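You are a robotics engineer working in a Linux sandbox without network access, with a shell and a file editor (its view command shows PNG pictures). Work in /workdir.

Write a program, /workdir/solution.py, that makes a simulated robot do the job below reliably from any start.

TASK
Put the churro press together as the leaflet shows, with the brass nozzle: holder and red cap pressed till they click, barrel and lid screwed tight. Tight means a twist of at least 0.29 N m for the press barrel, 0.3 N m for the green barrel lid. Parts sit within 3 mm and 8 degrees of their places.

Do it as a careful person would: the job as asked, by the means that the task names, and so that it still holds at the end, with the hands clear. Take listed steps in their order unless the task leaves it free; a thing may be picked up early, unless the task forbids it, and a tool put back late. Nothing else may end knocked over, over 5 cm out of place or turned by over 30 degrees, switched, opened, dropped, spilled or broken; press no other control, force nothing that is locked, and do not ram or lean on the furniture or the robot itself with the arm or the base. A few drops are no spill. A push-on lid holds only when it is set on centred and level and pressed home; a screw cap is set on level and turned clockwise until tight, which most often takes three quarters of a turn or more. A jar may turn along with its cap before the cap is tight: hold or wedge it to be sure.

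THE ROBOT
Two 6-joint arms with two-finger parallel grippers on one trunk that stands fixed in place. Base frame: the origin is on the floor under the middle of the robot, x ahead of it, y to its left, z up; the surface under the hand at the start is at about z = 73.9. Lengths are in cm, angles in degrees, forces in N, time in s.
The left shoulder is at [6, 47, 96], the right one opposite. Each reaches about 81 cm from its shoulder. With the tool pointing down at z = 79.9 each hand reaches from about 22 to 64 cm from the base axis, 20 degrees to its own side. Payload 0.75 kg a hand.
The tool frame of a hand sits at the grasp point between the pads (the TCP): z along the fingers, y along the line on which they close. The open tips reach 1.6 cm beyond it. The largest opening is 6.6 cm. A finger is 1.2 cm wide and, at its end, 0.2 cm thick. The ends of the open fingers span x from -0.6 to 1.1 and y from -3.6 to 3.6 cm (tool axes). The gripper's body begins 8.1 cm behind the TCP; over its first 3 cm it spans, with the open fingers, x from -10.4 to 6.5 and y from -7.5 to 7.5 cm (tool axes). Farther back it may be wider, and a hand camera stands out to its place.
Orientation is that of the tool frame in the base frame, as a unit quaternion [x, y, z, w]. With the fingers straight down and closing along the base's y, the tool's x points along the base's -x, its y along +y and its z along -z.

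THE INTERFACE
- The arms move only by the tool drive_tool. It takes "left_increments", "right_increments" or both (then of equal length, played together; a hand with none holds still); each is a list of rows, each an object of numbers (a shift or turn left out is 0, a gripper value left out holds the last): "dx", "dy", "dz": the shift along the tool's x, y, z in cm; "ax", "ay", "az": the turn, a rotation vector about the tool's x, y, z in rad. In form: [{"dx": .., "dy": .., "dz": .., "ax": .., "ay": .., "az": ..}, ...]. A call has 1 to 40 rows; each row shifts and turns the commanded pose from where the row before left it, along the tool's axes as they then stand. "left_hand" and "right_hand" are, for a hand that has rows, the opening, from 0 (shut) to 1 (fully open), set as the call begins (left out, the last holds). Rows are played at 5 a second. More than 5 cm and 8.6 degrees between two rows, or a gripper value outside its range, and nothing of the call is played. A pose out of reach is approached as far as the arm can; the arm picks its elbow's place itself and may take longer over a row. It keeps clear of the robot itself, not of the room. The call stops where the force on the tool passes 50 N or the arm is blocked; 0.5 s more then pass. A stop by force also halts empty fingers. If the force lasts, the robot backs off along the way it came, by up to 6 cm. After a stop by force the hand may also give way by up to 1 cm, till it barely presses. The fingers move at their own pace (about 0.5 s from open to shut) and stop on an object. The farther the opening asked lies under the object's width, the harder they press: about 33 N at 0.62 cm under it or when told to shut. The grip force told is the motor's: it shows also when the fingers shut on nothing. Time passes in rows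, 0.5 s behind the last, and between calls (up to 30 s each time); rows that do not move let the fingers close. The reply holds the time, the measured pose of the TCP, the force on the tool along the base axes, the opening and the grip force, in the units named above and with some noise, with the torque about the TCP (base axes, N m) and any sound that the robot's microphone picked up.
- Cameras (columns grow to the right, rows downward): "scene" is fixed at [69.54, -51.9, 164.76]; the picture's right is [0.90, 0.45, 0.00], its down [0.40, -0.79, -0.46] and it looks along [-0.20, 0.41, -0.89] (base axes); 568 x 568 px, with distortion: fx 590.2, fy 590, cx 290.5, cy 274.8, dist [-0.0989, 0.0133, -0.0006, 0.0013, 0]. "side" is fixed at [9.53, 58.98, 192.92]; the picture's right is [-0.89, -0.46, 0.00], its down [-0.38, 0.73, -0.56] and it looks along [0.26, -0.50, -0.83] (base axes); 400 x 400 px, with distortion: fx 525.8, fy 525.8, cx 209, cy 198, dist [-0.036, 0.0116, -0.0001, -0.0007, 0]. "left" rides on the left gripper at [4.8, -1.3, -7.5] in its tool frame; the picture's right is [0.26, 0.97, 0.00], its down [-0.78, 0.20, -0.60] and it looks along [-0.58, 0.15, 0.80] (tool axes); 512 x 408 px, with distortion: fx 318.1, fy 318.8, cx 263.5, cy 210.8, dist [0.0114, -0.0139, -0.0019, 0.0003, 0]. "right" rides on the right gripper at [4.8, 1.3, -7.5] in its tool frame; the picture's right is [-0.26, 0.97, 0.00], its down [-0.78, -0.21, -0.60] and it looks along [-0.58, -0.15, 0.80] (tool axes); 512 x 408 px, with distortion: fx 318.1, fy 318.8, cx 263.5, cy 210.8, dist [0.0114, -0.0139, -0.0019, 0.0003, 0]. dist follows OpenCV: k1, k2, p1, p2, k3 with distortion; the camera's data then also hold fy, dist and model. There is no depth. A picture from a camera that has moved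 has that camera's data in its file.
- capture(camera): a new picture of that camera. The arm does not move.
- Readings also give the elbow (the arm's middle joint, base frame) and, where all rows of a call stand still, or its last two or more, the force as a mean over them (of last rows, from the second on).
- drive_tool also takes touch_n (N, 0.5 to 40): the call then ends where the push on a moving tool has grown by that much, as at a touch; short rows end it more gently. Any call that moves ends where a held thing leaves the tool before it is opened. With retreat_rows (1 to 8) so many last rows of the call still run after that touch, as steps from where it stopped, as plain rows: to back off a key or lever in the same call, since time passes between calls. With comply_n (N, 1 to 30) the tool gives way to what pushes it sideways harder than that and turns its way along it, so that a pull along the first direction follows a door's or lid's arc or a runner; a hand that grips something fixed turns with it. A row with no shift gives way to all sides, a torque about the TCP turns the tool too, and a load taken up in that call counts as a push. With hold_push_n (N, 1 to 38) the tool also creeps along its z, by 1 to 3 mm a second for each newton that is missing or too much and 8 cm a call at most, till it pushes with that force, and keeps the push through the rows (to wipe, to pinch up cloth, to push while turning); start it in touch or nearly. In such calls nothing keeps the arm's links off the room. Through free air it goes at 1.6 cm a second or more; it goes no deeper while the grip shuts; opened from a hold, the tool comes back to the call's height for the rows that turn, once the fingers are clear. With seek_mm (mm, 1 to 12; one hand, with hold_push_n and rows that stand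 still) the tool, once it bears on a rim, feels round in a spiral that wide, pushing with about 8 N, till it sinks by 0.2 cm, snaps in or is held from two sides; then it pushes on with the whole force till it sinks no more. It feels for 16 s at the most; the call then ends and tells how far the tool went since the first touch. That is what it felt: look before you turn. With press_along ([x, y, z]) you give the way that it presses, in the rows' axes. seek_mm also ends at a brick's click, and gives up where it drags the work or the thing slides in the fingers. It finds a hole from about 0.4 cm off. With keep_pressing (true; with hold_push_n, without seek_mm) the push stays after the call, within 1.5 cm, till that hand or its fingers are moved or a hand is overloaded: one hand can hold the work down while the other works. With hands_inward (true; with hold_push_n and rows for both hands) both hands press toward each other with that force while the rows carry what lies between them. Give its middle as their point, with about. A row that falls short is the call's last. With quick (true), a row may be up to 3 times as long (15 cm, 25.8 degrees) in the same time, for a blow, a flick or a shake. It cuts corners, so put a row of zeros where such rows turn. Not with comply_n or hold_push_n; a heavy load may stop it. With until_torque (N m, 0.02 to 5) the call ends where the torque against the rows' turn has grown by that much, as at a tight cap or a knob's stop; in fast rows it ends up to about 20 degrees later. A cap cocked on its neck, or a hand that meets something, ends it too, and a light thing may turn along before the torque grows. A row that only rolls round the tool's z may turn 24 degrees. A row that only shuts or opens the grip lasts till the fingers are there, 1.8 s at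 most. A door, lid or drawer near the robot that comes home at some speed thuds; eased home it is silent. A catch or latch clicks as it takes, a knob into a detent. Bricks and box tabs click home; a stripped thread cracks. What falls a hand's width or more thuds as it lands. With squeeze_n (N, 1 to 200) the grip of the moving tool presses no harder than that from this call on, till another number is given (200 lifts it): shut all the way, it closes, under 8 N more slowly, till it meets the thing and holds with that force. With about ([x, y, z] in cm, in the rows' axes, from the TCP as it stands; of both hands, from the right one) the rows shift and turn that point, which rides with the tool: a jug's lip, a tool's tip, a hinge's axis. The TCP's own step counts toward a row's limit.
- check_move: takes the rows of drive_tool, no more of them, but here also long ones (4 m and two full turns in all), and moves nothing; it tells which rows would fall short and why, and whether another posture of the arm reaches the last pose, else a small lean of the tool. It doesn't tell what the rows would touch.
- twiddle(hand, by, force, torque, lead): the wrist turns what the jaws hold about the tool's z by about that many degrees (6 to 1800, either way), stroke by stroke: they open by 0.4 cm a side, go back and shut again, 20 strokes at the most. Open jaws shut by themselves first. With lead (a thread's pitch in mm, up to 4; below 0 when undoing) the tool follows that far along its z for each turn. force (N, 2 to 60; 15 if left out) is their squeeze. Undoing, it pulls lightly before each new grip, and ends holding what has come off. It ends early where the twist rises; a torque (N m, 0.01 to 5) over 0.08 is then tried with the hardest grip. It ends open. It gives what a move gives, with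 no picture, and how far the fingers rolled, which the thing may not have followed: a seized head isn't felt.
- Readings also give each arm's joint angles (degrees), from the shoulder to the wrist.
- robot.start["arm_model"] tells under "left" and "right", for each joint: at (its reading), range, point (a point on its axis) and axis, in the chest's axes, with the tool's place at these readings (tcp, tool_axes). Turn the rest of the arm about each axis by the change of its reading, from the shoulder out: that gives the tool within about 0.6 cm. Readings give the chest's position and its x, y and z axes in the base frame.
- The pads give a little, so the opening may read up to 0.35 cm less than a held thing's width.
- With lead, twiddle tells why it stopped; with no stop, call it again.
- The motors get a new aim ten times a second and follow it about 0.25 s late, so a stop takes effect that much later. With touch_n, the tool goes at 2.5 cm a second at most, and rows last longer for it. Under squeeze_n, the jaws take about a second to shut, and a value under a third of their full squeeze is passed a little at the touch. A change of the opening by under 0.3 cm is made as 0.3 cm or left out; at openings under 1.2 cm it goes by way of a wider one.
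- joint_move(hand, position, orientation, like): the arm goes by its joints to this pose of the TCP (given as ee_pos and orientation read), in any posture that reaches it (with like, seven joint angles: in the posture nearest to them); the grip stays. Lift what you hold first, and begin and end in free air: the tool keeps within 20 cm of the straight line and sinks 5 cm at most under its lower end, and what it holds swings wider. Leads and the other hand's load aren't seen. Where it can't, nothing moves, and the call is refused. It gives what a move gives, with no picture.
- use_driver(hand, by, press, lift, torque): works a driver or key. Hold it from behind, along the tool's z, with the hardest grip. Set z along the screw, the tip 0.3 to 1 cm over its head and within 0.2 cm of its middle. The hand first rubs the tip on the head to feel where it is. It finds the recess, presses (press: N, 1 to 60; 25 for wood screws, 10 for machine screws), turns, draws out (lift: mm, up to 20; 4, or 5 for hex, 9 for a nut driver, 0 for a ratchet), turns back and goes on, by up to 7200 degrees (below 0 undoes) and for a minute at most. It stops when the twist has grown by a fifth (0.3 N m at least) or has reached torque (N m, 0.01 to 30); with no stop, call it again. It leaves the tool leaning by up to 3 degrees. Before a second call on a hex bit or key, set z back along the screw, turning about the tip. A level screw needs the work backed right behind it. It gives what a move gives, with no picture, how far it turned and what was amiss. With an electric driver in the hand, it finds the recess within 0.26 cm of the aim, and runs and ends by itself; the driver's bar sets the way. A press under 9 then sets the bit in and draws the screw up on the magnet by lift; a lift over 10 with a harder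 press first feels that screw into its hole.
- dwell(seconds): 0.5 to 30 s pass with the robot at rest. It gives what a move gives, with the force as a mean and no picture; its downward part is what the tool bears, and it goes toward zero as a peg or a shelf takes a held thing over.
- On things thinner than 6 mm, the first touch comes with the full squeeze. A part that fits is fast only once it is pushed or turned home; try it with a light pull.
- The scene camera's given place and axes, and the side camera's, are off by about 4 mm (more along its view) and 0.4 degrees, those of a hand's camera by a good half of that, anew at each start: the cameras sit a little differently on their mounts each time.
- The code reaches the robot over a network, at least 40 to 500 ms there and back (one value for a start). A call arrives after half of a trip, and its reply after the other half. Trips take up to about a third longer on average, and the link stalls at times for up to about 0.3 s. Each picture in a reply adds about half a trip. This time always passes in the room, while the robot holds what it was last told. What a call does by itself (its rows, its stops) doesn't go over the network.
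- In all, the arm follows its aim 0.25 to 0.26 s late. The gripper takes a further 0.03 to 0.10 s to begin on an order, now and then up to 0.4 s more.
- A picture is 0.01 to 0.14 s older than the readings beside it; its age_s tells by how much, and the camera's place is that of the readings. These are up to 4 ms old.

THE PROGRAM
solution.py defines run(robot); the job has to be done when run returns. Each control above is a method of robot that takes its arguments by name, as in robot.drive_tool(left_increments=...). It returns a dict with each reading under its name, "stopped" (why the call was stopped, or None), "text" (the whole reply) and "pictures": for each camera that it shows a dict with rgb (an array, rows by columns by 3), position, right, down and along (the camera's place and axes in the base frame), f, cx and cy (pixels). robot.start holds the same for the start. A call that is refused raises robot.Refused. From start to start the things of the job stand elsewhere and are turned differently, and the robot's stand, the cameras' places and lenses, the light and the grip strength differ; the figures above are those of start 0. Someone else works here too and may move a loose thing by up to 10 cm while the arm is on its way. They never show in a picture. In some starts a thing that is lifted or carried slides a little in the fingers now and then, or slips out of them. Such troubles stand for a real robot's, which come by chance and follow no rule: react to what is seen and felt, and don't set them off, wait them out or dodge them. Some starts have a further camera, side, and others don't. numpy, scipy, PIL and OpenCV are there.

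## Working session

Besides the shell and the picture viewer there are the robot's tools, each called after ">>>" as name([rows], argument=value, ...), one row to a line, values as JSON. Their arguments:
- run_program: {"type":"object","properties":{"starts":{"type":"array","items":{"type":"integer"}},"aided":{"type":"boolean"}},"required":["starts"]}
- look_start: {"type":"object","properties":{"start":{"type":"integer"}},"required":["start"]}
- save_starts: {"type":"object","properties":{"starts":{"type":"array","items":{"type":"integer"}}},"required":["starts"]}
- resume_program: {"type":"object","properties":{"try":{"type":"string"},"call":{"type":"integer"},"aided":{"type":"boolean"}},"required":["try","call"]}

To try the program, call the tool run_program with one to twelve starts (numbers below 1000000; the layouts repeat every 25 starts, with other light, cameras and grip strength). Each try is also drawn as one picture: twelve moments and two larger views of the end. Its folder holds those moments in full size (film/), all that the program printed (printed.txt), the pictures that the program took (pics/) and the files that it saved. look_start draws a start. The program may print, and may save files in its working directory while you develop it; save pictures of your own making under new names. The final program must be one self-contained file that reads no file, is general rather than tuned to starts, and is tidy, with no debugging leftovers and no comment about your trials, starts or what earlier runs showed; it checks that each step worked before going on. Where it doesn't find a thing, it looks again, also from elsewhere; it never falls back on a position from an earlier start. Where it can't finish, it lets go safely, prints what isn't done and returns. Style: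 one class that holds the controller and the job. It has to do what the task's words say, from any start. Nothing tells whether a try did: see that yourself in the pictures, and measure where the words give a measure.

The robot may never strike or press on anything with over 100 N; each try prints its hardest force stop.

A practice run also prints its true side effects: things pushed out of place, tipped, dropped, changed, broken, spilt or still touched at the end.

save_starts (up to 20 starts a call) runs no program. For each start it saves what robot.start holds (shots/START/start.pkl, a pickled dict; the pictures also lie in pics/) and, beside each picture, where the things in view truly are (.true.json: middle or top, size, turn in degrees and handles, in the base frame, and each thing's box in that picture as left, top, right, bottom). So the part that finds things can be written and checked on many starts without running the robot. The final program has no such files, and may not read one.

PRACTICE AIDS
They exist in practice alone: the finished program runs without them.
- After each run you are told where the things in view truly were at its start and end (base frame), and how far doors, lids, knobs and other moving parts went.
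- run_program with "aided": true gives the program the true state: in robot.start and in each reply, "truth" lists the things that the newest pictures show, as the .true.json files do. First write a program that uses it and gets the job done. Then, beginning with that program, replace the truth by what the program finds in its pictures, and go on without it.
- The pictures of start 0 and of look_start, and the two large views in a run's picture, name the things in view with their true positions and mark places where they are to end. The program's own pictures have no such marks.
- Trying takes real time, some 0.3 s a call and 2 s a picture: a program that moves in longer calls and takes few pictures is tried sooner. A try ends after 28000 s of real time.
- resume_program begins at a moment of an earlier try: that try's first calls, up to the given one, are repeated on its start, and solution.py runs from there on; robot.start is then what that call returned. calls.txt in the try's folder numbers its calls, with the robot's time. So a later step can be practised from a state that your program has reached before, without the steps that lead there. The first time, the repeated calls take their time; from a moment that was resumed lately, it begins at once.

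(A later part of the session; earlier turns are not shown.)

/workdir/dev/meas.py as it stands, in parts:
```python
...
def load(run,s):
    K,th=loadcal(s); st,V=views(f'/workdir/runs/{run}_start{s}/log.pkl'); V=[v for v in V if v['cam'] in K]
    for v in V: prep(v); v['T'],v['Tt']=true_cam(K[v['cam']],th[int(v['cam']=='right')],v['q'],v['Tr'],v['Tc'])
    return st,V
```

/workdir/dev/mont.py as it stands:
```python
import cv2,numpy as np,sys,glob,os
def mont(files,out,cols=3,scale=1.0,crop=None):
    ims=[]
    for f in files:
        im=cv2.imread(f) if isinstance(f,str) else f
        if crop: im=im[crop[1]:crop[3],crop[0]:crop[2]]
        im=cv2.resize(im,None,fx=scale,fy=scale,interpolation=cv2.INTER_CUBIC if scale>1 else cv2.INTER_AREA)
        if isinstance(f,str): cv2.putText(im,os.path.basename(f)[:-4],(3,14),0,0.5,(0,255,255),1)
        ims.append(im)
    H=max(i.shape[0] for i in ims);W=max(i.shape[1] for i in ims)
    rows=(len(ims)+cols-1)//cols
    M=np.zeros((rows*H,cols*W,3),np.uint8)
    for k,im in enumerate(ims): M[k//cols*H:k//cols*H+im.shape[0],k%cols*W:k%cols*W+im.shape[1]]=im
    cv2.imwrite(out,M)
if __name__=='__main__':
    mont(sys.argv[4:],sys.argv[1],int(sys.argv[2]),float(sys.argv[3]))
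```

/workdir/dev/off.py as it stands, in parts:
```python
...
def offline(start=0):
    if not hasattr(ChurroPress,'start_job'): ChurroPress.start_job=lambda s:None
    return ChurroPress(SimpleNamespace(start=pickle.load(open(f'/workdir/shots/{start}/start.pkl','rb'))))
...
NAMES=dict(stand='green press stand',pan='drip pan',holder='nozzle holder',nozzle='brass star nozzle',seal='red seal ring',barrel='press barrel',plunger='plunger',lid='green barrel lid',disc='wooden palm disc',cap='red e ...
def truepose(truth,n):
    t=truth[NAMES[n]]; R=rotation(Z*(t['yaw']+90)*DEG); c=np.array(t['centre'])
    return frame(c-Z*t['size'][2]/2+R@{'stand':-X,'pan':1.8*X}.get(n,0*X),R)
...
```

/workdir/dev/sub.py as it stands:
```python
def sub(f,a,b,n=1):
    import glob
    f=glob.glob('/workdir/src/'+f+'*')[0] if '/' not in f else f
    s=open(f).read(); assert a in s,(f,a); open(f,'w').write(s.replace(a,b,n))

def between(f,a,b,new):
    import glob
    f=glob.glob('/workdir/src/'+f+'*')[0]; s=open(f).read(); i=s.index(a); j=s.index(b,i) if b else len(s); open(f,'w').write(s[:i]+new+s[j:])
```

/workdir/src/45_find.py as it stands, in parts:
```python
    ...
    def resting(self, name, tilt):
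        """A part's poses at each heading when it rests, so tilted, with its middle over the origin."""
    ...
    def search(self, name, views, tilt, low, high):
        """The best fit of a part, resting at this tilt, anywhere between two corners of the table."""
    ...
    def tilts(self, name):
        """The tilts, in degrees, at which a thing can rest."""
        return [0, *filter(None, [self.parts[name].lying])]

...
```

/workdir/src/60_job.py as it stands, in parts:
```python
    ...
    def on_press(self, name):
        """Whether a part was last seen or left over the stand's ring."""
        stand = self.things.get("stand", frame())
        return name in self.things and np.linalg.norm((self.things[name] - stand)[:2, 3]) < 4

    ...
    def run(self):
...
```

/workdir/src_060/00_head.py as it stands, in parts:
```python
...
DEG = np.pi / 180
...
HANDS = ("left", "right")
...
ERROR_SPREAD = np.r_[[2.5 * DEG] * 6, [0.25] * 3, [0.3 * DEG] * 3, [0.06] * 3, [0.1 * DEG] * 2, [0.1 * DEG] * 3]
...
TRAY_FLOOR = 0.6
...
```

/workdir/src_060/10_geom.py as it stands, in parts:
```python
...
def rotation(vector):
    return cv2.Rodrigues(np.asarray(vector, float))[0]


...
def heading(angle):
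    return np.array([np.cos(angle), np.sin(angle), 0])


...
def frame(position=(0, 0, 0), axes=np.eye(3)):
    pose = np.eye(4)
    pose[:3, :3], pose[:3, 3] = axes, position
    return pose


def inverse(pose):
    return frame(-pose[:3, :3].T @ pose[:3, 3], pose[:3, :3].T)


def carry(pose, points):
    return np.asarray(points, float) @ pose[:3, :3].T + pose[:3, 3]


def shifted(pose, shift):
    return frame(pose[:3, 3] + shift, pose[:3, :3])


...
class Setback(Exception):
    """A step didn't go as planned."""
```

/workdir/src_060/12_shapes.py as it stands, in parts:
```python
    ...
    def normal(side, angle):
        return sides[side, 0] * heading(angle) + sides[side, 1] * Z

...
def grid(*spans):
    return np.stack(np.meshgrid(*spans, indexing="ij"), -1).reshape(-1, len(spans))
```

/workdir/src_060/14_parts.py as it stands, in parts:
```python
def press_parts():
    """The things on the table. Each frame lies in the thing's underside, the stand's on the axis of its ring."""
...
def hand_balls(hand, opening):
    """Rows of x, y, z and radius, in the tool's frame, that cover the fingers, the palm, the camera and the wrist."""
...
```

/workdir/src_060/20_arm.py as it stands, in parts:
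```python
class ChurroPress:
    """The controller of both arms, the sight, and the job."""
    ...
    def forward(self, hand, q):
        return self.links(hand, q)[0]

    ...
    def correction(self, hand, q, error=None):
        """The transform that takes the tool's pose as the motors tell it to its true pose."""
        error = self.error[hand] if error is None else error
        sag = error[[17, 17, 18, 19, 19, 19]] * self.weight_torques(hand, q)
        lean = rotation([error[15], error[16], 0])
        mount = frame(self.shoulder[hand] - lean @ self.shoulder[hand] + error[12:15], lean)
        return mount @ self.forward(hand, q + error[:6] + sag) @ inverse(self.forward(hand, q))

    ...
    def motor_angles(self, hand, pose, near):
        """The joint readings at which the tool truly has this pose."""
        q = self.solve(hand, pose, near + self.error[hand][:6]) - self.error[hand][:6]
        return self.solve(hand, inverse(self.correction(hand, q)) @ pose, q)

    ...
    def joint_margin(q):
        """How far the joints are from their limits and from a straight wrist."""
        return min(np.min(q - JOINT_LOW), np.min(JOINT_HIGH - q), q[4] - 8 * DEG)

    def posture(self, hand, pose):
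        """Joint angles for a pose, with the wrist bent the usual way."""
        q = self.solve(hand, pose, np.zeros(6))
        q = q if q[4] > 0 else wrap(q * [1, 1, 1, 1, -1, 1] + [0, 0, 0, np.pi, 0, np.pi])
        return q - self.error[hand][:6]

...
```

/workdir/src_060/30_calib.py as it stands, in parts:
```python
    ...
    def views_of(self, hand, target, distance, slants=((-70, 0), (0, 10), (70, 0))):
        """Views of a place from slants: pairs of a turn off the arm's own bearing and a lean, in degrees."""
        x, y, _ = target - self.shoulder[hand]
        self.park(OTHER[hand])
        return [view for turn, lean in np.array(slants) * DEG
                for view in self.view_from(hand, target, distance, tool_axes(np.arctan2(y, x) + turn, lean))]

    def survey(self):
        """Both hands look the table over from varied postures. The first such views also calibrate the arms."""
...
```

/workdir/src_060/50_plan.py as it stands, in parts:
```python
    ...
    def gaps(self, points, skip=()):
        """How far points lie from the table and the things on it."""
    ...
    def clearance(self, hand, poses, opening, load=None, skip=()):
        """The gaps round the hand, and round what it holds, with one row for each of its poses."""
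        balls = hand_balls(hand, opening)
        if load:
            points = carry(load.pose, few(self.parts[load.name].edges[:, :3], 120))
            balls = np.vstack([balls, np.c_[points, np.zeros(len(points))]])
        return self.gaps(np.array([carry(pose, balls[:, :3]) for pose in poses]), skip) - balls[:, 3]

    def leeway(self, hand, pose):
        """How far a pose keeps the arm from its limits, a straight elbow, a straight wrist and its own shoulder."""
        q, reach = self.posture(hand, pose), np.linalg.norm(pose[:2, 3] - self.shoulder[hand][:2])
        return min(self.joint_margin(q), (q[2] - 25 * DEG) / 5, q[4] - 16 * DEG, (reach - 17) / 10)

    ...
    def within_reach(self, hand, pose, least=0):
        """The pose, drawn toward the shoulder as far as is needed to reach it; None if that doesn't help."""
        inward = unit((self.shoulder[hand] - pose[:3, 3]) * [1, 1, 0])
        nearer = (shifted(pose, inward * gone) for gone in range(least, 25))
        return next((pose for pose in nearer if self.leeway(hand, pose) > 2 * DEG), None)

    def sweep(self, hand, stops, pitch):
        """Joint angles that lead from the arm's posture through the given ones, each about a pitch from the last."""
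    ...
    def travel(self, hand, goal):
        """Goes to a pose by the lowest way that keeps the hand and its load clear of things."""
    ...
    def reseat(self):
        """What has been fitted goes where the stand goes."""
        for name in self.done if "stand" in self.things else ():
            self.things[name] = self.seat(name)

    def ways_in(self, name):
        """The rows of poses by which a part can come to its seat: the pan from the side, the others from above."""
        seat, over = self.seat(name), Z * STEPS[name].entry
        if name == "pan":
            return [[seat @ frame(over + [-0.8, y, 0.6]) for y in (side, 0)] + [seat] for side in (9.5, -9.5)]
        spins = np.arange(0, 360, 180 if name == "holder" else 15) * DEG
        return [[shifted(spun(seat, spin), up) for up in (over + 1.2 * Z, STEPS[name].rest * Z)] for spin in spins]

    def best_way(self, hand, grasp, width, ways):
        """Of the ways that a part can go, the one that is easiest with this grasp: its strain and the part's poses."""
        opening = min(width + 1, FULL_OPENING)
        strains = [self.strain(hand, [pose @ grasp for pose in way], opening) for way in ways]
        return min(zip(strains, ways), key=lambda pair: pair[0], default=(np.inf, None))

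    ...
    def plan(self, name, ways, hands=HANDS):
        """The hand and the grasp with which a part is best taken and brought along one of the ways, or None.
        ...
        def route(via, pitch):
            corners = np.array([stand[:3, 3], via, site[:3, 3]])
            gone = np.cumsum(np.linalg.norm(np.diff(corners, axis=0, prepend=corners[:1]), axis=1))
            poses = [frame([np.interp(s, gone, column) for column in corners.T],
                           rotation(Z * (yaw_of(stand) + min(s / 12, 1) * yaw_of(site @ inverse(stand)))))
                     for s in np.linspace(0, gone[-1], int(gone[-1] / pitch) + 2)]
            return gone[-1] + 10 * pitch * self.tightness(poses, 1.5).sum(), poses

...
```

```bash
cd /workdir && cat > dev/t222b.py <<'EOF'
exec(open('/workdir/dev/off.py').read())
import json
d=offline(); d.__dict__.update(pickle.load(open('/tmp/t222.pkl','rb'))); d.verbose=0
ways=d.ways_in('barrel'); plan=d.plan('barrel',ways); h=plan.hand
tool=shifted(d.things['barrel']@plan.grasp,plan.lift); print(tool, 'leeway',d.leeway(h,tool)/DEG, d.posture(h,tool)/DEG)
p=json.load(open('runs/069_start222/pics/488_right.json')); print(p['position'],carry(tool,[4.8,1.3,-7.5]))
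d.held[h]=SimpleNamespace(name='barrel',pose=inverse(plan.grasp),width=4.9,score=.5); del d.things['barrel']
q=d.motor_angles(h,tool,d.posture(h,tool))
d.joints=lambda hh:q; d.tool=lambda hh:tool; d.opening=lambda hh:4.8
strain,way=d.best_way(h,plan.grasp,4.9,ways); goal=shifted(way[0],.5*Z)@plan.grasp; print(goal, d.posture(h,goal)/DEG)
self=d;hand=h;start=tool
for height, inward in [(-10, 0), *itertools.product((14, 20, 26, 32, 38, 44), (0, 10))]:
    vias = [self.within_reach(hand, shifted(pose, Z * max(self.table + height - pose[2, 3], 0)), inward)
            for pose in (start, goal) if inward or self.table + height > pose[2, 3]]
    stops = [self.motor_angles(hand, pose, self.posture(hand, pose)) for pose in [*vias, goal] if pose is not None]
    path = self.sweep(hand, stops, 1.5)
    poses = np.array([start] + [self.correction(hand, q) @ self.forward(hand, q) for q in path])
    G=self.clearance(hand, poses, 4.8, self.held[hand]); gaps=G.min(1); k=gaps.argmin()
    who=[n for n in d.things if self.clearance(hand,poses[k:k+1],4.8,self.held[hand],skip=set(d.things)-{n}).min()<gaps[k]+.01]
    print(height,inward,[None if v is None else v[:3,3] for v in vias],'g0 %.2f min %.2f at %d/%d'%(gaps[0],gaps[k],k,len(gaps)),poses[k,:3,3],who,G[k].argmin(),len(hand_balls(h,4.8)))
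EOF
python dev/t222b.py
```

```text
[[-0.83  0.49  0.27 51.65]
 [ 0.46  0.87 -0.15 -6.78]
 [-0.31  0.   -0.95 81.72]
 [ 0.    0.    0.    1.  ]] leeway 2.010295312871505 [ 46.62  62.02  35.05 -17.53  79.49  81.62]
[46.57, -2.48, 87.12] [46.28 -2.31 87.39]
[[-0.18 -0.86 -0.49 29.21]
 [ 0.29 -0.52  0.8  -5.51]
 [-0.94  0.    0.34 91.89]
 [ 0.    0.    0.    1.  ]] [  37.34   48.98  100.62  105.81  104.97 -146.54]
-10 0 [] g0 1.28 min -4.53 at 30/85 [38.57 -7.43 76.96] ['platform', 'leaflet', 'stand', 'left_tray', 'right_tray', 'pan', 'lid', 'disc', 'seal', 'cap', 'holder', 'plunger', 'steel_nozzle', 'nozzle'] 237 143
14 0 [array([50.9 , -7.44, 88.76])] g0 1.28 min -1.04 at 54/91 [26.95 -5.89 85.2 ] ['nozzle'] 57 143
14 10 [array([ 44.15, -13.39,  88.76]), array([ 24.33, -14.24,  91.89])] g0 1.28 min -0.32 at 3/105 [50.4  -7.76 83.74] ['plunger'] 162 143
20 0 [array([49.4 , -8.76, 94.76]), array([29.21, -5.51, 94.76])] g0 1.28 min -1.06 at 49/96 [30.37 -7.1  86.98] ['nozzle'] 240 143
20 10 [array([ 44.15, -13.39,  94.76]), array([ 24.33, -14.24,  94.76])] g0 1.28 min -0.30 at 4/108 [50.4  -7.72 85.29] ['plunger'] 162 143
26 0 [array([ 47.9 , -10.09, 100.76]), array([ 29.21,  -5.51, 100.76])] g0 1.28 min 0.34 at 6/104 [50.77 -7.52 89.18] ['plunger'] 162 143
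26 10 [array([ 44.15, -13.39, 100.76]), array([ 24.33, -14.24, 100.76])] g0 1.28 min -0.20 at 5/111 [50.47 -7.66 86.77] ['plunger'] 162 143
32 0 [array([ 45.65, -12.07, 106.76]), array([ 29.21,  -5.51, 106.76])] g0 1.28 min 0.18 at 7/110 [50.64 -7.62 90.08] ['plunger'] 162 143
32 10 [array([ 44.15, -13.39, 106.76]), array([ 24.33, -14.24, 106.76])] g0 1.28 min -0.14 at 7/117 [50.37 -7.77 89.47] ['plunger'] 162 143
38 0 [array([ 42.65, -14.71, 112.76]), array([ 29.21,  -5.51, 112.76])] g0 1.28 min 0.14 at 8/118 [50.59 -7.63 90.36] ['plunger'] 162 143
38 10 [array([ 42.65, -14.71, 112.76]), array([ 24.33, -14.24, 112.76])] g0 1.28 min 0.14 at 8/122 [50.59 -7.63 90.36] ['plunger'] 162 143
44 0 [array([ 38.14, -18.68, 118.76]), array([ 29.21,  -5.51, 118.76])] g0 1.28 min 0.08 at 9/127 [50.45 -7.64 90.44] ['plunger'] 162 143
44 10 [array([ 38.14, -18.68, 118.76]), array([ 24.33, -14.24, 118.76])] g0 1.28 min 0.08 at 9/129 [50.45 -7.64 90.44] ['plunger'] 162 143
```

```bash
cd /workdir && ls -t dev | head -70 | tr '\n' ' '; ls ck | tr '\n' ' '; grep -l "travel" dev/*.py | tr '\n' ' '; cat dev/sub.py; grep -n "def travel" -A24 src/50*.py
```

```text
t222b.py t222.py x_t.py x_r.py unaided.py x_pan.py sheet.py bore.py flip.py capv.py tilts.py sync.py parkoff.py leads.py off.py x_drop.py nozcol.py x_f.py insp.py panhist.py x_d.py movestat.py plantest.py x_c.py x_b.py x_a.py devtail.py panaim.py x_body.py crop.py x_jm.py rawq.py x_drag.py still.py lying.py align.py moved.py e2.py raw.py sub.py lagfit4.py lagfit3.py lagfit2.py lagfit.py e1.py noz.py mv.py full.py merits.py e27.py e26.py e25.py e24.py e23.py e22.py e21.py e20.py e19.py e18.py e17.py e16.py prof.py e15.py e14.py vw.py e13.py e12.py e11.py mkthings.py e10.py t_033_start0.pkl t_033_start13.pkl t_033_start16.pkl t_033_start2.pkl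 t_033_start3.pkl t_033_start4.pkl t_033_start6.pkl t_033_start7.pkl t_033_start8.pkl t_033_start9.pkl things1.pkl things10.pkl things11.pkl things13.pkl things14.pkl things15.pkl things22.pkl things3.pkl things7.pkl things8.pkl dev/e16.py dev/e19.py dev/e2.py dev/e26.py dev/e27.py dev/lagfit3.py def sub(f,a,b,n=1):
    import glob
    f=glob.glob('/workdir/src/'+f+'*')[0] if '/' not in f else f
    s=open(f).read(); assert a in s,(f,a); open(f,'w').write(s.replace(a,b,n))

def between(f,a,b,new):
    import glob
    f=glob.glob('/workdir/src/'+f+'*')[0]; s=open(f).read(); i=s.index(a); j=s.index(b,i) if b else len(s); open(f,'w').write(s[:i]+new+s[j:])
58:    def travel(self, hand, goal):
59-        """Goes to a pose by the lowest way that keeps the hand and its load clear of things."""
60-        start, ways = self.tool(hand), []
61-        for height, inward in [(-10, 0), *itertools.product((14, 20, 26, 32, 38, 44), (0, 10))]:
62-            vias = [self.within_reach(hand, shifted(pose, Z * max(self.table + height - pose[2, 3], 0)), inward)
63-                    for pose in (start, goal) if inward or self.table + height > pose[2, 3]]
64-            stops = [self.motor_angles(hand, pose, self.posture(hand, pose))
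65-                     for pose in [*vias, goal] if pose is not None]
66-            if self.joint_margin(stops[-1]) < -2 * DEG:
67-                raise Setback(f"the {hand} arm can't reach {goal[:3, 3].round(1)}")
68-            path = self.sweep(hand, stops, 1.5)
69-            poses = np.array([start] + [self.correction(hand, q) @ self.forward(hand, q) for q in path])
70-            gaps = self.clearance(hand, poses, self.opening(hand), self.held[hand]).min(1)
71-            near_ends = [gaps[end] - 0.2 + 0.15 * np.linalg.norm(poses[:, :3, 3] - poses[end, :3, 3], axis=1)
72-                         for end in (0, -1)]
73-            ways.append(((gaps - np.minimum(np.minimum(*near_ends), 3)).min(), gaps.min() - min(gaps[0], 0.3), stops))
74-            if ways[-1][0] >= 0:
75-                break
76-        _, gap, stops = max(ways, key=lambda way: way[0])
77-        if gap < -0.2:
78-            raise Setback(f"the {hand} arm has no clear way to {goal[:3, 3].round(1)}")
79-        self.follow(hand, self.sweep(hand, stops, 2.2 if self.held[hand] else 2.8))
80-
81-    def seat(self, name):
82-        """Where a part belongs."""
```

```bash
cd /workdir && cat dev/plantest.py; cat dev/e27.py; ls shots | wc -l; ls shots | tr '\n' ' '; ls shots/22 shots/22/pics; python -c "
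import json;d=json.load(open('/workdir/shots/22/pics/'+[f for f in __import__('os').listdir('/workdir/shots/22/pics') if 'scene' in f and 'true' in f][0]));print(type(d));print([t for t in (d if isinstance(d,list) else d['things']) if 'barrel' in t['name']])"
```

```text
# plantest.py [first last]: plans every step for the things as found in earlier runs, one run for each layout
exec(open('/workdir/dev/off.py').read())
import time,os,re
L={}
for f in sorted(glob.glob('/workdir/runs/0[3-9]*/ck_*.pkl'),key=lambda f:(int(f.split('/')[3][:3]),-int(re.findall(r'ck_(\d+)',f)[0]))):
    s=int(re.findall(r'start(\d+)',f)[0]); n=int(re.findall(r'ck_(\d+)',f)[0])
    if n<240: L.setdefault(s%25,[]).append(f)
print('layouts',sorted(L))
for lay in sorted(L):
    if len(sys.argv)>1 and not int(sys.argv[1])<=lay<=int(sys.argv[2]): continue
    for f in L[lay][::-1]:
        d=offline(); d.__dict__.update(pickle.load(open(f,'rb')))
        if not d.done and len(d.things)>=14 and not any(d.held.values()): break
    else: print(lay,'no ck'); continue
    d.verbose=0; o=[]; t0=time.time()
    for n in STEPS:
        if n in('pan','holder'):
            r=d.stand_route()
            if r: d.things['stand']=r[-1]; d.reseat()
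            o.append(d.things['stand'][:2,3].round(1))
        p=d.plan(n,d.ways_in(n))
        if not p: A=d.ways_aside(n); p=A and d.plan(n,A); o.append('aside%d'%len(A))
        if not p or p.cost>2.5: o.append('%s %s%d %.1f'%(n,p.hand[0],np.arccos(-p.grasp[2,2])/DEG+.5,p.cost) if p else n+' NONE')
        d.things[n]=d.seat(n); d.done.append(n)
    print(lay,*o,'%ds'%(time.time()-t0),flush=True)
def experiment(d):
    begin(d,(26,714)); h='right'; d.things['lid']=d.seat('lid'); c=carry(d.things['stand'],23*Z)
    def see(*N):
        V=d.views_of(h,c,14,((-70,0),(0,10),(70,0)))
        for n in N: d.sight(n,V); d.p(d.rel(n),carry(inverse(d.things['stand'])@d.things[n],d.parts[n].height*Z))
        d.checkpoint()
    see('lid','plunger')
    for n in ('disc','cap'):
        h=d.take(n,d.plan(n,d.ways_in(n))); W=d.bring(h,d.ways_in(n)); d.checkpoint(); d.lower(h,W[-1])
        if n=='cap':
            d.checkpoint()
            for f in (4,8,12,16): d.strive(h,W[-1],push=f); d.look(h); d.p(f,*d.bel(h),*d.F(h),d.rel(n))
        d.let_go(h); see(n,'plunger')
    d.travel(h,frame(c+8*Z,tool_axes(1.))); d.p(d.press(h,'cap',0)); see('cap')
40
0 1 10 11 12 13 14 15 16 17 18 19 2 20 21 22 23 24 25 26 27 28 29 3 30 31 32 33 34 35 36 37 38 39 4 5 6 7 8 9 shots/22:
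pics
start.pkl

shots/22/pics:
000_left.json
000_left.png
000_left.true.json
000_right.json
000_right.png
000_right.true.json
000_scene.json
000_scene.png
000_scene.true.json
000_side.json
000_side.png
000_side.true.json
<class 'dict'>
[{'name': 'press barrel', 'centre': [52.8, -7.6, 78.3], 'size': [5.7, 5.7, 11.5], 'yaw': -120.0, 'tilt': 92, 'foot_top_z': [74.3, 82.3], 'box': [296, 328, 376, 403]}, {'name': 'green barrel lid', 'centre': [46.2, -16.0, 76.6], 'size': [5.8, 5.8, 2.1], 'yaw': 78.0, 'tilt': 0, 'foot_top_z': [75.6, 77.7], 'box': [259, 391, 299, 431]}]
```

```bash
cd /workdir && cp -r src src_069 && cat > /tmp/ed.py <<'EOF'
exec(open('/workdir/dev/sub.py').read())
between('50','    def travel(','    def seat(','''    def travel(self, hand, goal):
        """Goes to a pose by the first way that keeps the hand and its load well clear of things, else by the clearest.

        The ways lead ever higher, nearer the shoulder, or to one side. They need less room near their ends."""
        start, ways, heights = self.tool(hand), [], (14, 20, 26, 32, 38, 44)
        for height, inward, swing in [(-10, 0, 0), *grid(heights, (0, 10), [0]), *grid(heights, [0], (-4, 4))]:
            vias = [self.within_reach(hand, shifted(pose, Z * max(self.table + height - pose[2, 3], 0)), inward)
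                    for pose in (start, goal) if inward or self.table + height > pose[2, 3]]
            stops = np.array([self.motor_angles(hand, pose, self.posture(hand, pose))
                              for pose in [*vias, goal] if pose is not None])
            if self.joint_margin(stops[-1]) < -2 * DEG:
                raise Setback(f"the {hand} arm can't reach {goal[:3, 3].round(1)}")
            stops[:-1, 0] += swing * DEG
            path = self.sweep(hand, stops, 1.5)
            poses = np.array([start] + [self.correction(hand, q) @ self.forward(hand, q) for q in path])
            gaps = self.clearance(hand, poses, self.opening(hand), self.held[hand]).min(1)
            gaps -= min(gaps[0], 0.3) - 0.25
            needs = [gaps[end] - 0.2 + 0.15 * np.linalg.norm((poses - poses[end])[:, :3, 3], axis=1) for end in (0, -1)]
            ways.append(((gaps / np.clip(np.minimum(*needs), 0.04, 3)).min(), stops))
            if ways[-1][0] >= 1:
                break
        room, stops = max(ways, key=lambda way: way[0])
        self.p('travel', hand, len(ways), room) if room < 1 else None
        if room < 0:
            raise Setback(f"the {hand} arm has no clear way to {goal[:3, 3].round(1)}")
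        self.follow(hand, self.sweep(hand, stops, 2.2 if self.held[hand] else 2.8))

''')
EOF
python /tmp/ed.py
cat > dev/dry.py <<'EOF'
# dry.py first last mode : kinematic dry runs with perfect sight. mode 0: as laid out; 1: things moved and dropped
exec(open('/workdir/dev/off.py').read())
import json,time,io
START=pickle.load(open('/workdir/shots/0/start.pkl','rb')); PARTS=press_parts(); press_parts=lambda:PARTS
class Dry(ChurroPress):
    def __init__(s,seed,mode):
        s.rng=r=np.random.default_rng(seed); lay=seed%25; s.mode=mode; s.notes=[]
        st=pickle.load(open(f'/workdir/shots/{lay}/start.pkl','rb')); s.q=None
        ChurroPress.__init__(s,SimpleNamespace(start=st))
        s.q={h:s.joints(h) for h in HANDS}; s.w={h:6.6 for h in HANDS}; s.state=dict(st)
        s.error={h:ERROR_SPREAD*np.clip(r.normal(size=len(ERROR_SPREAD)),-2,2)*.7 for h in HANDS}
        T={}
        for f in glob.glob(f'/workdir/shots/{lay}/pics/*true.json'):
            for t in json.load(open(f))['things']: T[t['name']]=t
        S=T['green press stand']; s.table=S['centre'][2]-4.35; s.world={}
        for n in NAMES:
            if NAMES[n] not in T: s.notes.append('no '+n); continue
            t=T[NAMES[n]]; P=truepose(T,n); part=s.parts[n]
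            if 60<t['tilt']<120:
                R=rotation(Z*(t['yaw']+90)*DEG)@rotation(Y*t['tilt']*DEG); P=frame(t['centre']-R@part.middle,R)
            elif t['tilt']>120: P=P@frame(1.6*Z,rotation(np.pi*Y))
            s.world[n]=P
        s.world['platform']=frame(s.table*Z); s.world['leaflet']=frame([69+r.normal(),S['centre'][1]+3,s.table],rotation(Y*.52))
        s.twist=0; s.room=9; s.events=0
    def p(s,*a):
        if a[0]=='travel':
            if a[3]<0.3: s.notes.append('room %.2f %s in %s'%(a[3],s.held[a[1]] and s.held[a[1]].name,sys._getframe(2).f_code.co_name))
    def off(s,*a): return ''
    def rel(s,*a): return ''
    def bel(s,*a): return ''
    def F(s,*a): return ''
    def T(s,*a): return 0,0,0
    def checkpoint(s,*a): pass
    def joints(s,h): return ChurroPress.joints(s,h) if s.q is None else s.q[h].copy()
    def reading(s,h): return s.forward(h,s.joints(h))
    def opening(s,h): return s.w[h]
    def aim_anew(s): pass
    def follow(s,h,path,free=True,force=0):
        load=s.held[h]
        if s.mode and load and len(path)>8 and s.events<3 and s.rng.random()<.12:
            s.q[h]=np.array(path[s.rng.integers(len(path)*3//4)]); s.events+=1
            s.scatter(load.name,s.tool(h)[:2,3],5,True); s.w[h]=0; s.lost=load.name; raise Setback('(dropped)')
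        s.q[h]=np.array(path[-1])
        if sys._getframe(1).f_code.co_name=='screw': s.twist+=.03
        s.state[h+'_moment']=[0,0,s.twist]
    def scatter(s,n,c,far,tumble):
        keep,s.things=s.things,{k:v for k,v in s.now().items() if k!=n}; part=s.parts[n]
        tilt=s.rng.choice(s.tilts(n)) if tumble else part.lying if abs(s.now()[n][2,2])<.7 else 0
        if n in('nozzle','plunger') and tumble: tilt=part.lying
        for k in range(500):
            P=frame(axes=rotation(Z*s.rng.uniform(0,7)))@s.resting(n,tilt)[0]
            P=shifted(P,np.r_[c,s.table]+heading(s.rng.uniform(0,7))*s.rng.uniform(0,far+k/50))
            if carry(P,part.middle)[0]<21: continue
            for z in (0,TRAY_FLOOR):
                if s.gaps(carry(shifted(P,(z+.12)*Z),part.edges[:,:3])).min()>0:
                    s.world[n]=shifted(P,z*Z); s.things=keep; s.notes.append('%s to %s t%d'%(n,carry(P,part.middle)[:2].round(),tilt)); return
        s.things=keep
    def now(s): return {**s.world,**{k:v for k,v in s.things.items() if k=='stand' or k in s.done}}
    def strive(s,h,pose,force=(0,0,0)):
        if np.linalg.norm(force)>10: s.clicks+=1
    def grip(s,h,o,squeeze=0,wait=0):
        if o>0 or not s.held[h]: s.w[h]=min(o,6.6)
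        s.twist=0; return s.w[h]
    def shut_on(s,h,n,w): s.w[h]=w-.1
    def look(s,h): return 1
    def sight(s,n,views,*a): return bool(views)
    def check_places(s,h,names):
        n=names[0]
        if s.mode and n not in('stand','nozzle') and not s.on_press(n) and s.events<3 and s.rng.random()<.15:
            s.events+=1; s.scatter(n,carry(s.things[n],s.parts[n].middle)[:2],10,False); raise Setback('(moved)')
    def check_load(s,h): pass
    def line_up(s,h): return 0*Z
    def let_go(s,h):
        load=s.held[h]; lost=s.w[h]==0; ChurroPress.let_go(s,h)
        if load and not lost:
            n=load.name; P=s.things[n]
            if not s.on_press(n) and P[2,2]<.7:
                P=shifted(frame(axes=rotation(Z*np.arctan2(P[1,2],P[0,2])))@s.resting(n,s.parts[n].lying)[0],np.r_[carry(P,s.parts[n].middle)[:2],s.table])
            s.world[n]=P
        elif load: del s.things[load.name]
    def drag(s,h,route,grasp):
        s.q[h]=s.motor_angles(h,route[-1]@grasp,s.posture(h,route[-1]@grasp)); s.world['stand']=route[-1]; return route[-1]
    def inspect(s,h,n):
        seat=s.things[n]=s.world[n]=s.seat(n)
        V=s.views_of(h,carry(seat,s.parts[n].height*Z),24 if n=='pan' else 15)
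        if len(V)<2: s.notes.append('%d views of %s'%(len(V),n))
    def find_things(s,names):
        s.cloud=1; V=s.survey()
        if len(V)<14: s.notes.append('%d survey views'%len(V))
        s.things.update({n:s.world[n] for n in [*names,'platform','leaflet'] if n in s.world}); s.reseat()
    def find_again(s,n,place): s.things[n]=s.world[n]; s.notes.append('aside '+n)
def print_(*a,**k):
    if 'screwed' not in a[0] and '(moved)' not in a[0] and '(dropped)' not in a[0]: D.notes.append('** '+a[0])
real=print
if __name__=='__main__':
    for seed in range(int(sys.argv[1]),int(sys.argv[2])+1):
        t0=time.time(); D=Dry(seed,int(sys.argv[3])); print=print_; D.run(); print=real
        print(seed,seed%25,'OK' if len(D.done)==9 else 'FAIL','%ds'%(time.time()-t0),' | '.join(D.notes),flush=True)
EOF
export OMP_NUM_THREADS=1 OPENBLAS_NUM_THREADS=1; timeout 500 python dev/dry.py 22 23 0
```

```text
22 22 FAIL 11s ** Setback with the pan: the stand isn't gripped. | ** Setback with the pan: the stand isn't gripped. | ** Setback with the pan: the stand isn't gripped. | ** Setback with the pan: the stand isn't gripped. | ** Setback with the pan: the stand isn't gripped. | ** Setback with the pan: the stand isn't gripped. | ** Not done: pan, holder, nozzle, seal, barrel, plunger, lid, disc, cap; the pan failed 6 times.
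23 23 FAIL 10s ** Setback with the pan: the stand isn't gripped. | ** Setback with the pan: the stand isn't gripped. | ** Setback with the pan: the stand isn't gripped. | ** Setback with the pan: the stand isn't gripped. | ** Setback with the pan: the stand isn't gripped. | ** Setback with the pan: the stand isn't gripped. | ** Not done: pan, holder, nozzle, seal, barrel, plunger, lid, disc, cap; the pan failed 6 times.
```

```bash
cd /workdir && python - <<'EOF'
exec(open('/workdir/dev/sub.py').read())
sub('dev/dry.py',"        if o>0 or not s.held[h]: s.w[h]=min(o,6.6)\n","        if o>0 or not s.held[h]: s.w[h]=min(o,6.6)\n        if o==0 and sys._getframe(1).f_code.co_name=='draw_stand': s.w[h]=sys._getframe(1).f_locals['width']\n")
EOF
export OMP_NUM_THREADS=1 OPENBLAS_NUM_THREADS=1; (timeout 560 python dev/dry.py 0 12 0 > /tmp/d1.txt 2>&1 &  timeout 560 python dev/dry.py 13 24 0 > /tmp/d2.txt 2>&1; wait); cat /tmp/d1.txt /tmp/d2.txt | cut -c1-600
```

```text
0 0 FAIL 31s ** Not done: holder, nozzle, seal, barrel, plunger, lid, disc, cap; string index out of range.
1 1 FAIL 32s ** Not done: holder, nozzle, seal, barrel, plunger, lid, disc, cap; string index out of range.
2 2 FAIL 29s ** Not done: holder, nozzle, seal, barrel, plunger, lid, disc, cap; string index out of range.
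3 3 FAIL 29s ** Not done: holder, nozzle, seal, barrel, plunger, lid, disc, cap; string index out of range.
4 4 FAIL 29s ** Not done: holder, nozzle, seal, barrel, plunger, lid, disc, cap; string index out of range.
5 5 FAIL 30s ** Not done: holder, nozzle, seal, barrel, plunger, lid, disc, cap; string index out of range.
6 6 FAIL 28s ** Not done: holder, nozzle, seal, barrel, plunger, lid, disc, cap; string index out of range.
7 7 FAIL 30s ** Not done: holder, nozzle, seal, barrel, plunger, lid, disc, cap; string index out of range.
8 8 FAIL 25s no left_tray | ** Not done: holder, nozzle, seal, barrel, plunger, lid, disc, cap; string index out of range.
9 9 FAIL 26s ** Not done: holder, nozzle, seal, barrel, plunger, lid, disc, cap; string index out of range.
10 10 FAIL 28s ** Not done: holder, nozzle, seal, barrel, plunger, lid, disc, cap; string index out of range.
11 11 FAIL 29s ** Not done: holder, nozzle, seal, barrel, plunger, lid, disc, cap; string index out of range.
12 12 FAIL 31s ** Not done: holder, nozzle, seal, barrel, plunger, lid, disc, cap; string index out of range.
13 13 FAIL 31s ** Not done: holder, nozzle, seal, barrel, plunger, lid, disc, cap; string index out of range.
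14 14 FAIL 31s ** Not done: holder, nozzle, seal, barrel, plunger, lid, disc, cap; string index out of range.
15 15 FAIL 28s ** Not done: holder, nozzle, seal, barrel, plunger, lid, disc, cap; string index out of range.
16 16 FAIL 27s ** Not done: holder, nozzle, seal, barrel, plunger, lid, disc, cap; string index out of range.
17 17 FAIL 29s no right_tray | ** Not done: holder, nozzle, seal, barrel, plunger, lid, disc, cap; string index out of range.
18 18 FAIL 28s ** Not done: holder, nozzle, seal, barrel, plunger, lid, disc, cap; string index out of range.
19 19 FAIL 28s ** Not done: holder, nozzle, seal, barrel, plunger, lid, disc, cap; string index out of range.
20 20 FAIL 28s ** Not done: holder, nozzle, seal, barrel, plunger, lid, disc, cap; string index out of range.
21 21 FAIL 29s ** Not done: holder, nozzle, seal, barrel, plunger, lid, disc, cap; string index out of range.
22 22 FAIL 27s ** Not done: holder, nozzle, seal, barrel, plunger, lid, disc, cap; string index out of range.
23 23 FAIL 29s ** Not done: holder, nozzle, seal, barrel, plunger, lid, disc, cap; string index out of range.
24 24 FAIL 29s ** Not done: holder, nozzle, seal, barrel, plunger, lid, disc, cap; string index out of range.
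```

```bash
cd /workdir && python - <<'EOF'
exec(open('/workdir/dev/sub.py').read())
sub('dev/dry.py',"import json,time,io\n","""import json,time,io,re
exec(''.join(l for f in sorted(glob.glob('/workdir/src/[0-8]*.py')) for l in open(f) if "self.p('travel'" in l or not re.search(r'^\\s*self\\.p\\(|# dev$',l)),globals())
""")
EOF
export OMP_NUM_THREADS=1 OPENBLAS_NUM_THREADS=1; (timeout 1500 python dev/dry.py 0 12 0 > /tmp/d1.txt 2>&1 &  timeout 1500 python dev/dry.py 13 24 0 > /tmp/d2.txt 2>&1 &) ; sleep 240; cat /tmp/d1.txt /tmp/d2.txt | cut -c1-600
```

```text
0 0 OK 52s 
1 1 OK 46s 
2 2 OK 42s 
3 3 OK 53s 
13 13 OK 48s 
14 14 OK 53s 
15 15 OK 50s 
16 16 OK 47s 
```

View /workdir/runs/069_start233/film.png

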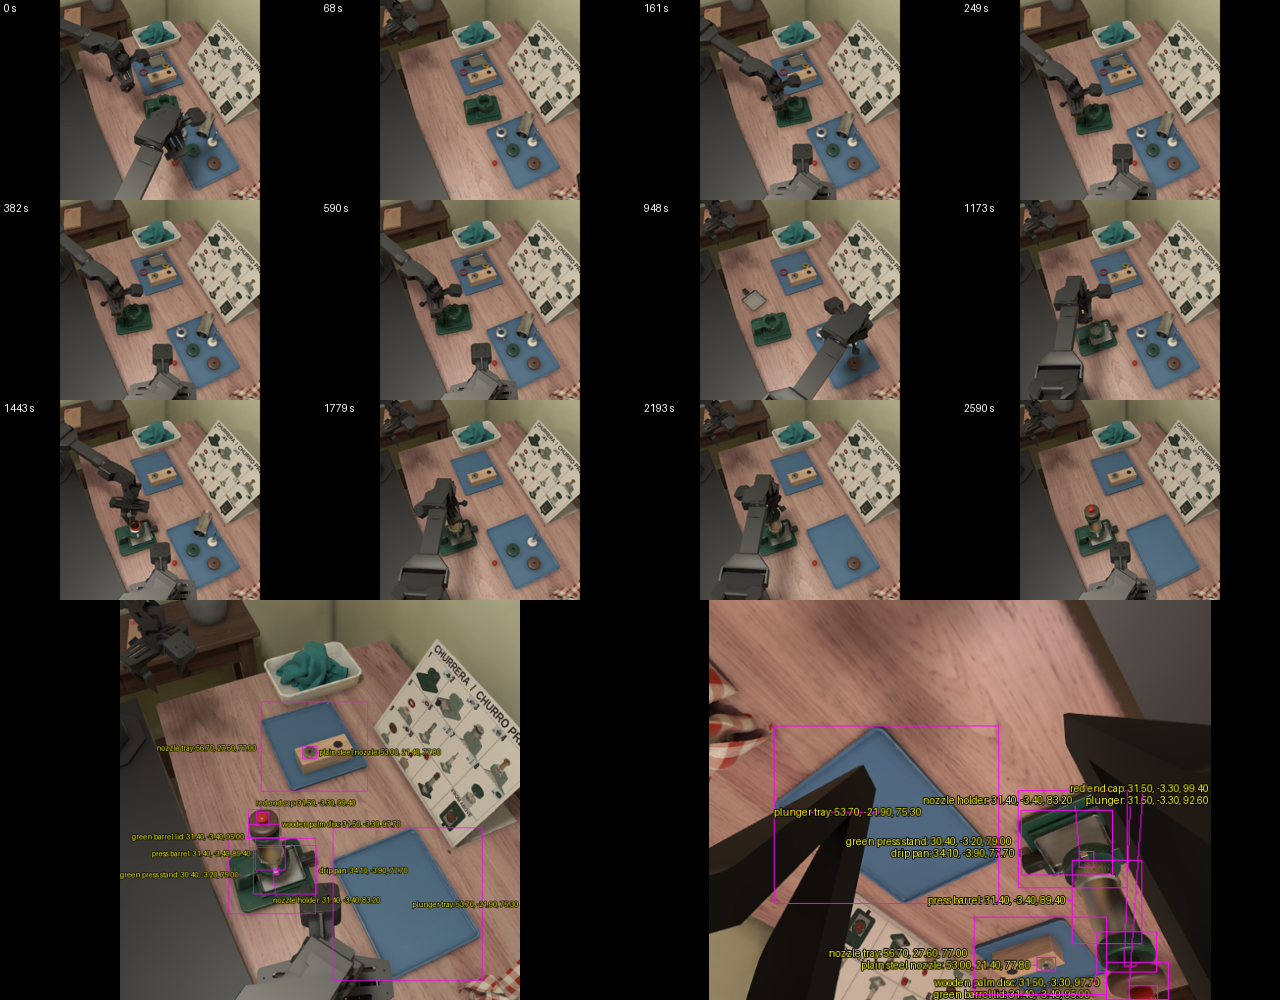

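```bash
cd /workdir && ls runs/069_start233/pics/*.png | sed 's/.*\///' | sort -n | head -170 | tr '\n' ' '; cat dev/sheet.py
```

```text
000_left.png 000_right.png 000_scene.png 000_side.png 010_left.png 012_left.png 015_left.png 017_left.png 020_left.png 022_left.png 025_left.png 027_left.png 030_left.png 034_right.png 036_right.png 039_right.png 041_right.png 044_right.png 046_right.png 049_right.png 051_right.png 054_right.png 058_left.png 089_left.png 091_left.png 118_left.png 120_left.png 144_left.png 146_left.png 173_left.png 175_left.png 196_left.png 199_left.png 219_left.png 221_left.png 243_left.png 245_left.png 265_left.png 267_left.png 287_left.png 289_left.png 313_left.png 315_left.png 341_left.png 343_left.png 364_left.png 370_left.png 372_left.png 374_left.png 376_left.png 378_left.png 380_left.png 383_left.png 385_left.png 387_left.png 390_right.png 392_right.png 395_right.png 397_right.png 399_right.png 401_right.png 403_right.png 405_right.png 407_right.png 412_left.png 435_left.png 437_left.png 458_left.png 460_left.png 484_left.png 486_left.png 507_left.png 510_right.png 535_right.png 537_right.png 539_right.png 541_right.png 544_left.png 547_left.png 549_left.png 553_left.png 555_right.png 556_left.png 567_left.png 570_right.png 571_left.png 604_left.png 606_left.png 620_left.png 622_left.png 624_left.png 627_left.png 629_left.png 631_left.png 633_left.png 635_left.png 637_left.png 640_right.png 642_right.png 644_right.png 646_right.png 649_right.png 651_right.png 653_right.png 655_right.png 657_right.png 661_right.png 663_right.png 665_right.png 668_left.png 670_left.png 672_left.png 676_left.png 678_right.png 679_left.png 687_left.png 690_right.png 691_left.png 709_left.png 711_left.png 713_left.png 715_left.png 747_left.png 750_right.png 752_right.png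 754_right.png 757_left.png 759_left.png 761_left.png 765_right.png 767_right.png 769_right.png 786_right.png 788_right.png 790_right.png 794_right.png 796_left.png 797_right.png 806_right.png 808_left.png 809_right.png 826_right.png 828_right.png 830_right.png 833_left.png 853_right.png 855_right.png 857_right.png 862_left.png 864_right.png 865_left.png 874_left.png 876_right.png 877_left.png 899_left.png 901_left.png 903_left.png 907_left.png 909_right.png 910_left.png 919_left.png 921_right.png 922_left.png 942_left.png 944_left.png 946_left.png 950_left.png 960_right.png 962_right.png 964_right.png import sys,glob,cv2,numpy as np
run=glob.glob(f'/workdir/runs/{sys.argv[1]}')[0]; cols=int(sys.argv[2]); ims=[]
for n in sys.argv[3:]:
    f=[x for x in glob.glob(f'{run}/pics/{int(n):03d}_*.png')][0]; im=cv2.imread(f); cv2.putText(im,f.split('/')[-1],(5,18),0,0.6,(0,255,255),2); ims.append(im)
while len(ims)%cols: ims.append(ims[0]*0)
cv2.imwrite('/workdir/pics/a.png',np.vstack([np.hstack(ims[i:i+cols]) for i in range(0,len(ims),cols)]))
```

```bash
cd /workdir && python dev/sheet.py 069_start233 3 567 570 571 604 687 691; cat /tmp/d1.txt /tmp/d2.txt | cut -c1-600
```

```text
0 0 OK 52s 
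1 1 OK 46s 
2 2 OK 42s 
3 3 OK 53s 
4 4 OK 59s 
5 5 OK 42s 
13 13 OK 48s 
14 14 OK 53s 
15 15 OK 50s 
16 16 OK 47s 
17 17 OK 56s no right_tray
18 18 OK 44s 
```

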